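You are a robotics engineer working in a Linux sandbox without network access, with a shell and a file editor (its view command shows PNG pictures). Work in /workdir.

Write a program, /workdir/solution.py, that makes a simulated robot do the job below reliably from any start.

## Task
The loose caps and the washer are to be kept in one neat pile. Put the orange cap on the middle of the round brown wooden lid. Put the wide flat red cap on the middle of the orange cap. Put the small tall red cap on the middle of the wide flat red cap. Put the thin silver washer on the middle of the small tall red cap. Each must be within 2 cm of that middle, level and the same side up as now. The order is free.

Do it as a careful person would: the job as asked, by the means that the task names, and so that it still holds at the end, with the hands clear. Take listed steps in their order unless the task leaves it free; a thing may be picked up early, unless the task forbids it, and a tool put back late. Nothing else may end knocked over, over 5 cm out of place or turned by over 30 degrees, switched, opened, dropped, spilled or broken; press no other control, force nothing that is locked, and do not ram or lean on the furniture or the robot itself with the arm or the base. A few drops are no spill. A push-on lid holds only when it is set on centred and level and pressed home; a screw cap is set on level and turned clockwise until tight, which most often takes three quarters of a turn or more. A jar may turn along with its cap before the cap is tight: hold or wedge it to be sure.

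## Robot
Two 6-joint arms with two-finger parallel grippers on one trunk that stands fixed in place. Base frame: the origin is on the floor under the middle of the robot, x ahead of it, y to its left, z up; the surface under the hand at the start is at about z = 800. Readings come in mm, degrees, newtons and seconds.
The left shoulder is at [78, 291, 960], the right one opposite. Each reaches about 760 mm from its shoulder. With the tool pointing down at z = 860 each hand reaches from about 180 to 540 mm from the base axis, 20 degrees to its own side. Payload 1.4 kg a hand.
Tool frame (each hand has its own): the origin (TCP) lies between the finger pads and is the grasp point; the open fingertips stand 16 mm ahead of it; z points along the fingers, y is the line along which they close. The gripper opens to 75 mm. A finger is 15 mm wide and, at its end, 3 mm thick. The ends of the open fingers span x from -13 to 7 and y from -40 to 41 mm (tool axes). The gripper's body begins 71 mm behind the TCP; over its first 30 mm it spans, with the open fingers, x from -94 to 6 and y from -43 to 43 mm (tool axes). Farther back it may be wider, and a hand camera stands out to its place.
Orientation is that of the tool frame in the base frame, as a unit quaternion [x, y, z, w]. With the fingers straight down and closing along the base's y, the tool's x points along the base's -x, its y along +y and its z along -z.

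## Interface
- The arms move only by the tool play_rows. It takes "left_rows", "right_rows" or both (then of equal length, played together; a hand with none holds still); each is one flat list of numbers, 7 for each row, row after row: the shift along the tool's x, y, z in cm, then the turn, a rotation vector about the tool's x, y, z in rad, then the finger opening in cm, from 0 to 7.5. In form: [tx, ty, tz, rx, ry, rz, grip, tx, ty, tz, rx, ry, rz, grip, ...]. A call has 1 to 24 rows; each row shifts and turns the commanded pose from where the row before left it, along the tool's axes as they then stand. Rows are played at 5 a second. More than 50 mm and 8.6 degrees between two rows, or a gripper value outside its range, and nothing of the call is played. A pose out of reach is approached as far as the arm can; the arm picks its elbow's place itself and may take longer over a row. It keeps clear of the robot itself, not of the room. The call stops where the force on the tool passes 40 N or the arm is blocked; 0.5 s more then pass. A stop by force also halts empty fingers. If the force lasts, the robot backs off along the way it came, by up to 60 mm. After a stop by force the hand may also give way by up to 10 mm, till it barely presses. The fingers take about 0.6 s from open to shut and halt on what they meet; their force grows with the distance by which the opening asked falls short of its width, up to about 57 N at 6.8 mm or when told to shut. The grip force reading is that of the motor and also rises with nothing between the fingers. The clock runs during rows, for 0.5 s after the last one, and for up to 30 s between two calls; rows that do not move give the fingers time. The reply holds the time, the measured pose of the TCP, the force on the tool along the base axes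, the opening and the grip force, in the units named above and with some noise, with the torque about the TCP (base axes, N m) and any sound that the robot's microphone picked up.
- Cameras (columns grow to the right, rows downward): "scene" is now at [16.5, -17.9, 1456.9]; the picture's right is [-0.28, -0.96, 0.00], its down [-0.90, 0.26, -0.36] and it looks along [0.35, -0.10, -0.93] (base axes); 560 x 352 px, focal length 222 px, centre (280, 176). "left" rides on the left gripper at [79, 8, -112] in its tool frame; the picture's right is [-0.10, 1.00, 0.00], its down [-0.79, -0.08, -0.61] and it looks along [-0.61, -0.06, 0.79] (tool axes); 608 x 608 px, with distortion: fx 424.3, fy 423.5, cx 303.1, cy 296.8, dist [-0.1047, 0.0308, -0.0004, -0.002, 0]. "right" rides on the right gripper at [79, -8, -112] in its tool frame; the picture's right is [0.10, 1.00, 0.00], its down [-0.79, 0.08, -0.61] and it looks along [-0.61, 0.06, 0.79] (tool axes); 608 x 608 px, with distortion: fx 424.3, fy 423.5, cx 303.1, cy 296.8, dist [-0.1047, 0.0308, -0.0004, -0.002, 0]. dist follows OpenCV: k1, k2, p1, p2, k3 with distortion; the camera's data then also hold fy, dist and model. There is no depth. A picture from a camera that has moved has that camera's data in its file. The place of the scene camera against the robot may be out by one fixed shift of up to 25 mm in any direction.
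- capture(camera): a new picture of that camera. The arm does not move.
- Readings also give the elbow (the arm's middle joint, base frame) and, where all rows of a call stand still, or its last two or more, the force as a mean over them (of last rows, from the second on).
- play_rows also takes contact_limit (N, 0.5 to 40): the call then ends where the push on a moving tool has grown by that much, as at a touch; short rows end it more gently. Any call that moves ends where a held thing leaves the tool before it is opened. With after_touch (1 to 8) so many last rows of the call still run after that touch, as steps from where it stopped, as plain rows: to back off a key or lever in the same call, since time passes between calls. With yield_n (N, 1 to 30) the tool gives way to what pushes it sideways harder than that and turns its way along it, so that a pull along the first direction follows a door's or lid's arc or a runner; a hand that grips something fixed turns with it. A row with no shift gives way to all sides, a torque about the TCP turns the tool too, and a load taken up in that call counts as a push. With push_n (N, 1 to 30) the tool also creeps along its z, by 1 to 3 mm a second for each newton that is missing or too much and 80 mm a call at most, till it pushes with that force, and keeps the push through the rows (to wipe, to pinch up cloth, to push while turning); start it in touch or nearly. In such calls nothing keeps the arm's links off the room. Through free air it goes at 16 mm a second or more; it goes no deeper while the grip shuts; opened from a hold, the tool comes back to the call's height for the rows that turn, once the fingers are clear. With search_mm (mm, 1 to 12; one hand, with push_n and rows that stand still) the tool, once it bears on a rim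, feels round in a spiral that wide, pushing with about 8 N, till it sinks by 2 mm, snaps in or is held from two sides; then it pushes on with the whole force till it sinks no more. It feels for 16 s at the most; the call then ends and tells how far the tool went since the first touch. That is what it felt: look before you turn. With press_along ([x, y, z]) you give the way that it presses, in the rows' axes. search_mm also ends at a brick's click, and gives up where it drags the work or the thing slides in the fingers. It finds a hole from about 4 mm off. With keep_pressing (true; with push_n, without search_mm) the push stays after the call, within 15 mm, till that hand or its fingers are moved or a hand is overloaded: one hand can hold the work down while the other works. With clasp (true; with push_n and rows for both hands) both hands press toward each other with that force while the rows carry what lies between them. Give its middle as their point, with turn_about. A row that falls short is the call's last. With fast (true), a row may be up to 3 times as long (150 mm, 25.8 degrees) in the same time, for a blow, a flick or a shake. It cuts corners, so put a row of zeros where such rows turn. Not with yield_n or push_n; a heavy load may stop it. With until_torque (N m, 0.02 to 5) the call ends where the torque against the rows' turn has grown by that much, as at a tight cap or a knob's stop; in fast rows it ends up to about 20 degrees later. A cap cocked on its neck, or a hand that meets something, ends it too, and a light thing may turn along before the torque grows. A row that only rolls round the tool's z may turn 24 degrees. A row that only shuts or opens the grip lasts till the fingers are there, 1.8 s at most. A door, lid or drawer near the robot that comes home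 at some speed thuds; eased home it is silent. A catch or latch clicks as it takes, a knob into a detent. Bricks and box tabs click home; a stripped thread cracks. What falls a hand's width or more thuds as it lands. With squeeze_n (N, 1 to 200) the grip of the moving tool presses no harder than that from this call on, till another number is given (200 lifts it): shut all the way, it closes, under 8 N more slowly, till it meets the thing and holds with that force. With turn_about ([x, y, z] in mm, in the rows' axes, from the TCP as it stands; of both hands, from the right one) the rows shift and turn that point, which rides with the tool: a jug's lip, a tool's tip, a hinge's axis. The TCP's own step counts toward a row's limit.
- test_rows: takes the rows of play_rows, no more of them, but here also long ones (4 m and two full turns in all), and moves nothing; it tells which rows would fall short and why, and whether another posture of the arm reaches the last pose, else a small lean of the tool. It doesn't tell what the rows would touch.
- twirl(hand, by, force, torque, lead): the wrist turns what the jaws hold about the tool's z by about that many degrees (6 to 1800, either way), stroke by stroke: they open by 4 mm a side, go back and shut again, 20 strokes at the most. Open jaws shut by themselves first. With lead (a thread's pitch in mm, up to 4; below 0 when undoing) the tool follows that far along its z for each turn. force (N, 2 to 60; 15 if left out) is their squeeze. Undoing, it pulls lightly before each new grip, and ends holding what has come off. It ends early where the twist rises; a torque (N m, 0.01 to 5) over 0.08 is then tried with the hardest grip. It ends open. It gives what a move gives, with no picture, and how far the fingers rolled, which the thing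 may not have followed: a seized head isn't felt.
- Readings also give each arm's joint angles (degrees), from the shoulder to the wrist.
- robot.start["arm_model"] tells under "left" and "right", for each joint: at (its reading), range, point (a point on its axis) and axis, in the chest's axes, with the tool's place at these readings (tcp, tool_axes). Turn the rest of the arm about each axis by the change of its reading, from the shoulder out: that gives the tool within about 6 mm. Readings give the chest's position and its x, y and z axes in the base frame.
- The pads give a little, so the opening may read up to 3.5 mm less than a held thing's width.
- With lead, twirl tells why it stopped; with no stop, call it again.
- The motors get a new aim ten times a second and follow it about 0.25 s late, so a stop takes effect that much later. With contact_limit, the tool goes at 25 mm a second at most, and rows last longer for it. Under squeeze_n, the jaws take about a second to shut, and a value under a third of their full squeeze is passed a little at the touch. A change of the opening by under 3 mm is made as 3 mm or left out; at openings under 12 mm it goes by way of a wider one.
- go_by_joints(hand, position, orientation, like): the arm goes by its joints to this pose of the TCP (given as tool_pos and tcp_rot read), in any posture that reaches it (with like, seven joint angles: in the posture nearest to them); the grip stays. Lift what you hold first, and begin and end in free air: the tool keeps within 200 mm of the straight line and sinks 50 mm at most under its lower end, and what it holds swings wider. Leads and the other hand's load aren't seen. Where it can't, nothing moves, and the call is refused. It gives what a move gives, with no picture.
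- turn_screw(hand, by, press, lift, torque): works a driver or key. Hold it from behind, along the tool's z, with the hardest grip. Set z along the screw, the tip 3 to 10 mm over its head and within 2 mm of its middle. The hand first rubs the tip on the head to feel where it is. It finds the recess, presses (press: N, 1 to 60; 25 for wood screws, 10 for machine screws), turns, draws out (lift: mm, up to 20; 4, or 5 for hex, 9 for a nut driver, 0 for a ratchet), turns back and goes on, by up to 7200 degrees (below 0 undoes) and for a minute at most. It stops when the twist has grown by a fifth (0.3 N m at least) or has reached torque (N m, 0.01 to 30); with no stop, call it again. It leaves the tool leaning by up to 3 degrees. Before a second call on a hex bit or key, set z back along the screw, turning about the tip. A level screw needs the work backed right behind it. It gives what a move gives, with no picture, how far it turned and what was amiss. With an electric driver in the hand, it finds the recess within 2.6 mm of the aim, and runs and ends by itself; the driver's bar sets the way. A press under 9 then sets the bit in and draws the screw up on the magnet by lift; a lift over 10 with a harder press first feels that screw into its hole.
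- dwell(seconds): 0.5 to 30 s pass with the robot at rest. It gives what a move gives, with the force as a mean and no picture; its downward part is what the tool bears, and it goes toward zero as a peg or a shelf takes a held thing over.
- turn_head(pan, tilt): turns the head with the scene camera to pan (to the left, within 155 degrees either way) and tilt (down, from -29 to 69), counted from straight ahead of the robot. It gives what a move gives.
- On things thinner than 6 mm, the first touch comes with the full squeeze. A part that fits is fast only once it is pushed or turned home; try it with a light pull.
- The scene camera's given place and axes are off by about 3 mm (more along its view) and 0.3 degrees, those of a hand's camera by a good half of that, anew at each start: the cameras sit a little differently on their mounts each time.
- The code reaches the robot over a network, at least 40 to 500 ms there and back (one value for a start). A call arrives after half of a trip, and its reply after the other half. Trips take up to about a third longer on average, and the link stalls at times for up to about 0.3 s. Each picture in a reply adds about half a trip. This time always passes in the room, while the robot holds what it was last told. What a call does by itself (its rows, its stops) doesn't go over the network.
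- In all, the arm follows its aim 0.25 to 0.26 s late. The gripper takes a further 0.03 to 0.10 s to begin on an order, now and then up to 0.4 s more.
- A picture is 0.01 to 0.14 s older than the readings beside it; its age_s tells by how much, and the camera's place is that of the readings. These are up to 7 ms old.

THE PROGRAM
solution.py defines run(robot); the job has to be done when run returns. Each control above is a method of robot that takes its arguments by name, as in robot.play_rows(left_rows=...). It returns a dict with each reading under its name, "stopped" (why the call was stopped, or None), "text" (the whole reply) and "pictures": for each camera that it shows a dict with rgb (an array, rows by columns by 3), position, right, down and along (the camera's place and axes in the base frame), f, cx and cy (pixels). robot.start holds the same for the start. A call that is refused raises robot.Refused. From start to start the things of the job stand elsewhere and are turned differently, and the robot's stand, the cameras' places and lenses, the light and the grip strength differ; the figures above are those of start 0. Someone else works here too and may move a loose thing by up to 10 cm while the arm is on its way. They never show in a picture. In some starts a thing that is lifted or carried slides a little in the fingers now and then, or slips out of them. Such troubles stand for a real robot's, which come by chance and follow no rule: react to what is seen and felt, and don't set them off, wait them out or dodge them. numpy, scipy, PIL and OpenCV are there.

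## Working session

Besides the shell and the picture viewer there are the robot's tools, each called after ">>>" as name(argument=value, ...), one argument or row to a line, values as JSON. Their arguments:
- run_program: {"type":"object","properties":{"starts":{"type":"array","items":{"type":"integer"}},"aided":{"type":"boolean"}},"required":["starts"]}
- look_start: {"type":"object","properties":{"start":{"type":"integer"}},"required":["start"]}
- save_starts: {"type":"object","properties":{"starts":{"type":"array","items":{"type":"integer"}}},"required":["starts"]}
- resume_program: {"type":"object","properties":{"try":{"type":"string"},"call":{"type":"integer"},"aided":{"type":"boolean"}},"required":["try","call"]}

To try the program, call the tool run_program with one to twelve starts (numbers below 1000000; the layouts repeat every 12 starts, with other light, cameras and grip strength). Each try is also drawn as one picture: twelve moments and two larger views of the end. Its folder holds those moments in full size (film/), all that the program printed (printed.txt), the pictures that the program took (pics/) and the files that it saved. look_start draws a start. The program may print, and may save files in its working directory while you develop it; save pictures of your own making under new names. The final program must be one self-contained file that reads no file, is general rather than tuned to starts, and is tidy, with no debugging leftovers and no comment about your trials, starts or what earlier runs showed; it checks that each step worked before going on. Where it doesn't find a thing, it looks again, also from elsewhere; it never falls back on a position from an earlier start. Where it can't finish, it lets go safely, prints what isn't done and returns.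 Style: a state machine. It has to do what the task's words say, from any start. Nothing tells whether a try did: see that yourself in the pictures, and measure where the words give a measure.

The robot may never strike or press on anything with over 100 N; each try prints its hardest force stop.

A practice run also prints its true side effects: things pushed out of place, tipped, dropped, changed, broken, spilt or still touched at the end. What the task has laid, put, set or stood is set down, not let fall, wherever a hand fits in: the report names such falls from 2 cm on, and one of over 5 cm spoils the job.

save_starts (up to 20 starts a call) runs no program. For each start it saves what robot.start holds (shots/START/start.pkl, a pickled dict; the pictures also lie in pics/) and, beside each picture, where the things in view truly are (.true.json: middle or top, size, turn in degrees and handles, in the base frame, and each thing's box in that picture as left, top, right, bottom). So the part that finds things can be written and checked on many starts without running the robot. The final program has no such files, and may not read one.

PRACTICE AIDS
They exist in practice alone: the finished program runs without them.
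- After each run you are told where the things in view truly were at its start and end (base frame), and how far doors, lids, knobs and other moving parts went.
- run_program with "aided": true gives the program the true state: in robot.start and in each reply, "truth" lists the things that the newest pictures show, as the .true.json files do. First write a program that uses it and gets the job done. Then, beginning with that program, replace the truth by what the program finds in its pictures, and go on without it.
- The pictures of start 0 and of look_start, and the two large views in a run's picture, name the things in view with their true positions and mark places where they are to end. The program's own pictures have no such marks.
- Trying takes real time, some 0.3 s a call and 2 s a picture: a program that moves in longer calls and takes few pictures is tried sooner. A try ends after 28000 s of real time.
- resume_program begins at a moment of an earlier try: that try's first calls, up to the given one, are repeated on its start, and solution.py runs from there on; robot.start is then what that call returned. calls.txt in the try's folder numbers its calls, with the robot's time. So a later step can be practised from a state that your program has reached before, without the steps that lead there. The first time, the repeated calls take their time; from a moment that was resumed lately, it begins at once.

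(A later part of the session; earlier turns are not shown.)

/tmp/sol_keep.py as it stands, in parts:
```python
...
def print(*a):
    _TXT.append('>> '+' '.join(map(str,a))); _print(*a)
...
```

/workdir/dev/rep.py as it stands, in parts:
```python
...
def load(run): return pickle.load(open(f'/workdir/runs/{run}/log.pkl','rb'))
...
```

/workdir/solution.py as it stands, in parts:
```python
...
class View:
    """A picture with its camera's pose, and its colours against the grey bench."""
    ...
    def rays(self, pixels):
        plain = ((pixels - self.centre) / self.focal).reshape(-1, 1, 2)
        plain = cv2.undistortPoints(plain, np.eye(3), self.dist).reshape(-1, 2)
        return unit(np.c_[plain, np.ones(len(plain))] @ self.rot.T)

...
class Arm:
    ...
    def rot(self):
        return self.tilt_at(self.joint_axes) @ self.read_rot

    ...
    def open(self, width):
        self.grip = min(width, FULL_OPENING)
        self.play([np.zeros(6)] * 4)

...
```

View /tmp/m230003.png

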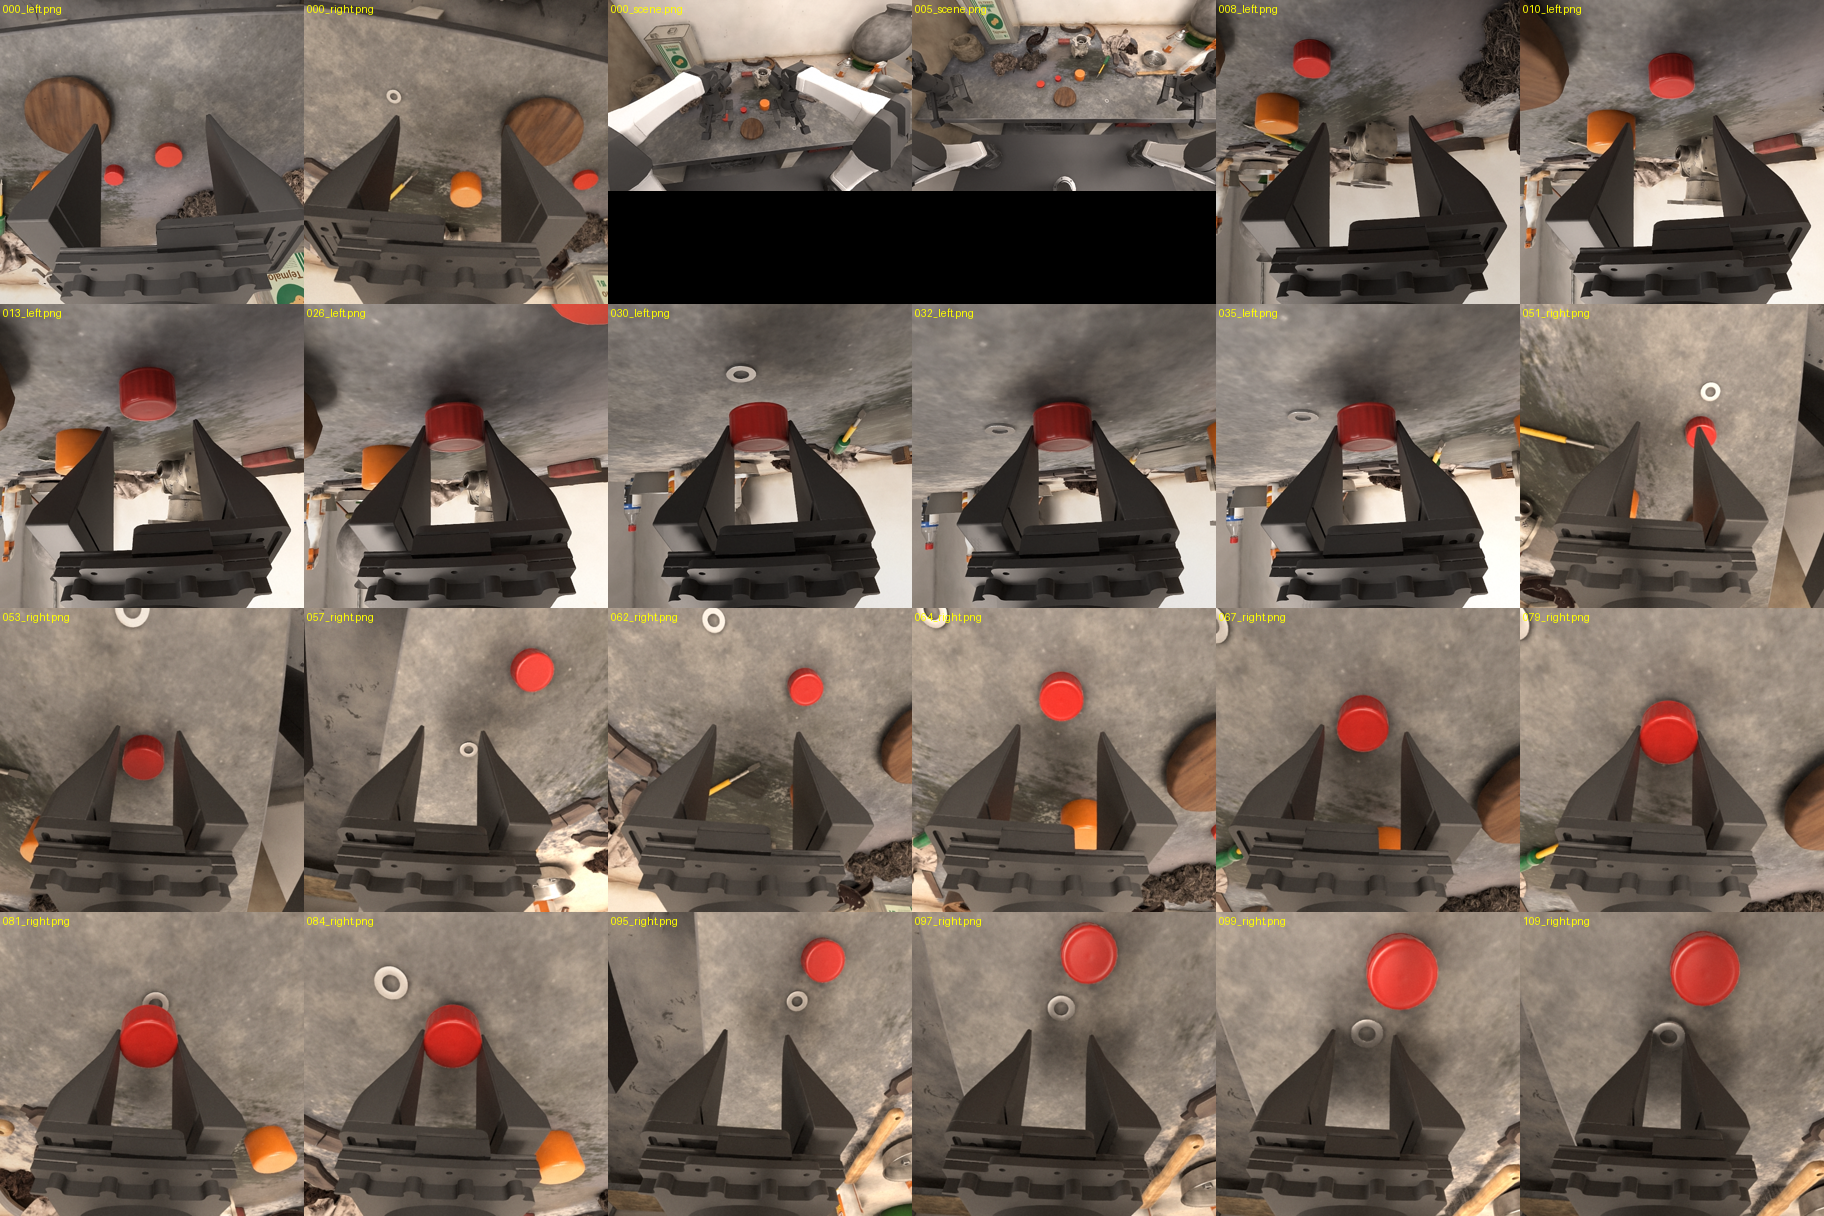

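```bash
cd /workdir; sed -n 46,58p runs/029_start230003/calls.txt; python3 - <<'E'
import json, numpy as np, sys
from PIL import Image
sys.path.insert(0,'.')
sys.dont_write_bytecode=True
import solution as S
d='runs/029_start230003/pics/'
for n,pts in {'051_right':[(380,174),(362,252)],'053_right':[(264,4),(286,300)],'057_right':[(328,282),(456,122)]}.items():
    j=json.load(open(d+n+'.json')); j['rgb']=np.array(Image.open(d+n+'.png').convert('RGB'))
    v=S.View(j)
    out=[]
    for p,z in zip(pts,(802,815)):
        r=v.rays(np.array([p],float))[0]; out.append((v.pos+r*(z-v.pos[2])/r[2]).round())
    # tool pose from the camera
    cam_in_tool=np.array([[0.10,1,0],[-0.79,0.08,-0.61],[-0.61,0.06,0.79]]).T
    R=v.rot@np.linalg.inv(cam_in_tool); tcp=v.pos-R@np.array([79,-8,-112.])
    print(n,'washer',out[0],'cap',out[1],'gap',np.linalg.norm((out[0]-out[1])[:2]).round(),'fingertips',(tcp+16*R[:,2]).round())
E
md5sum solution.py
```

```text
46 89.4 s capture
47 96.2 s play_rows
48 97.8 s play_rows
49 98.2 s capture
50 100.1 s play_rows
51 100.4 s capture
52 103.0 s play_rows
53 103.3 s capture
54 105.0 s play_rows
55 106.1 s play_rows
56 107.1 s play_rows
57 108.2 s play_rows
58 109.2 s play_rows
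051_right washer [ 374. -248.  802.] cap [ 396. -206.  815.] gap 47.0 fingertips [ 413. -276.  916.]
053_right washer [ 366. -319.  802.] cap [ 394. -206.  815.] gap 116.0 fingertips [ 374. -244.  842.]
057_right washer [ 365. -325.  802.] cap [ 395. -207.  815.] gap 122.0 fingertips [ 328. -252.  903.]
8dcf4c66a2f24179cbf9b6c4be28be85  solution.py
```

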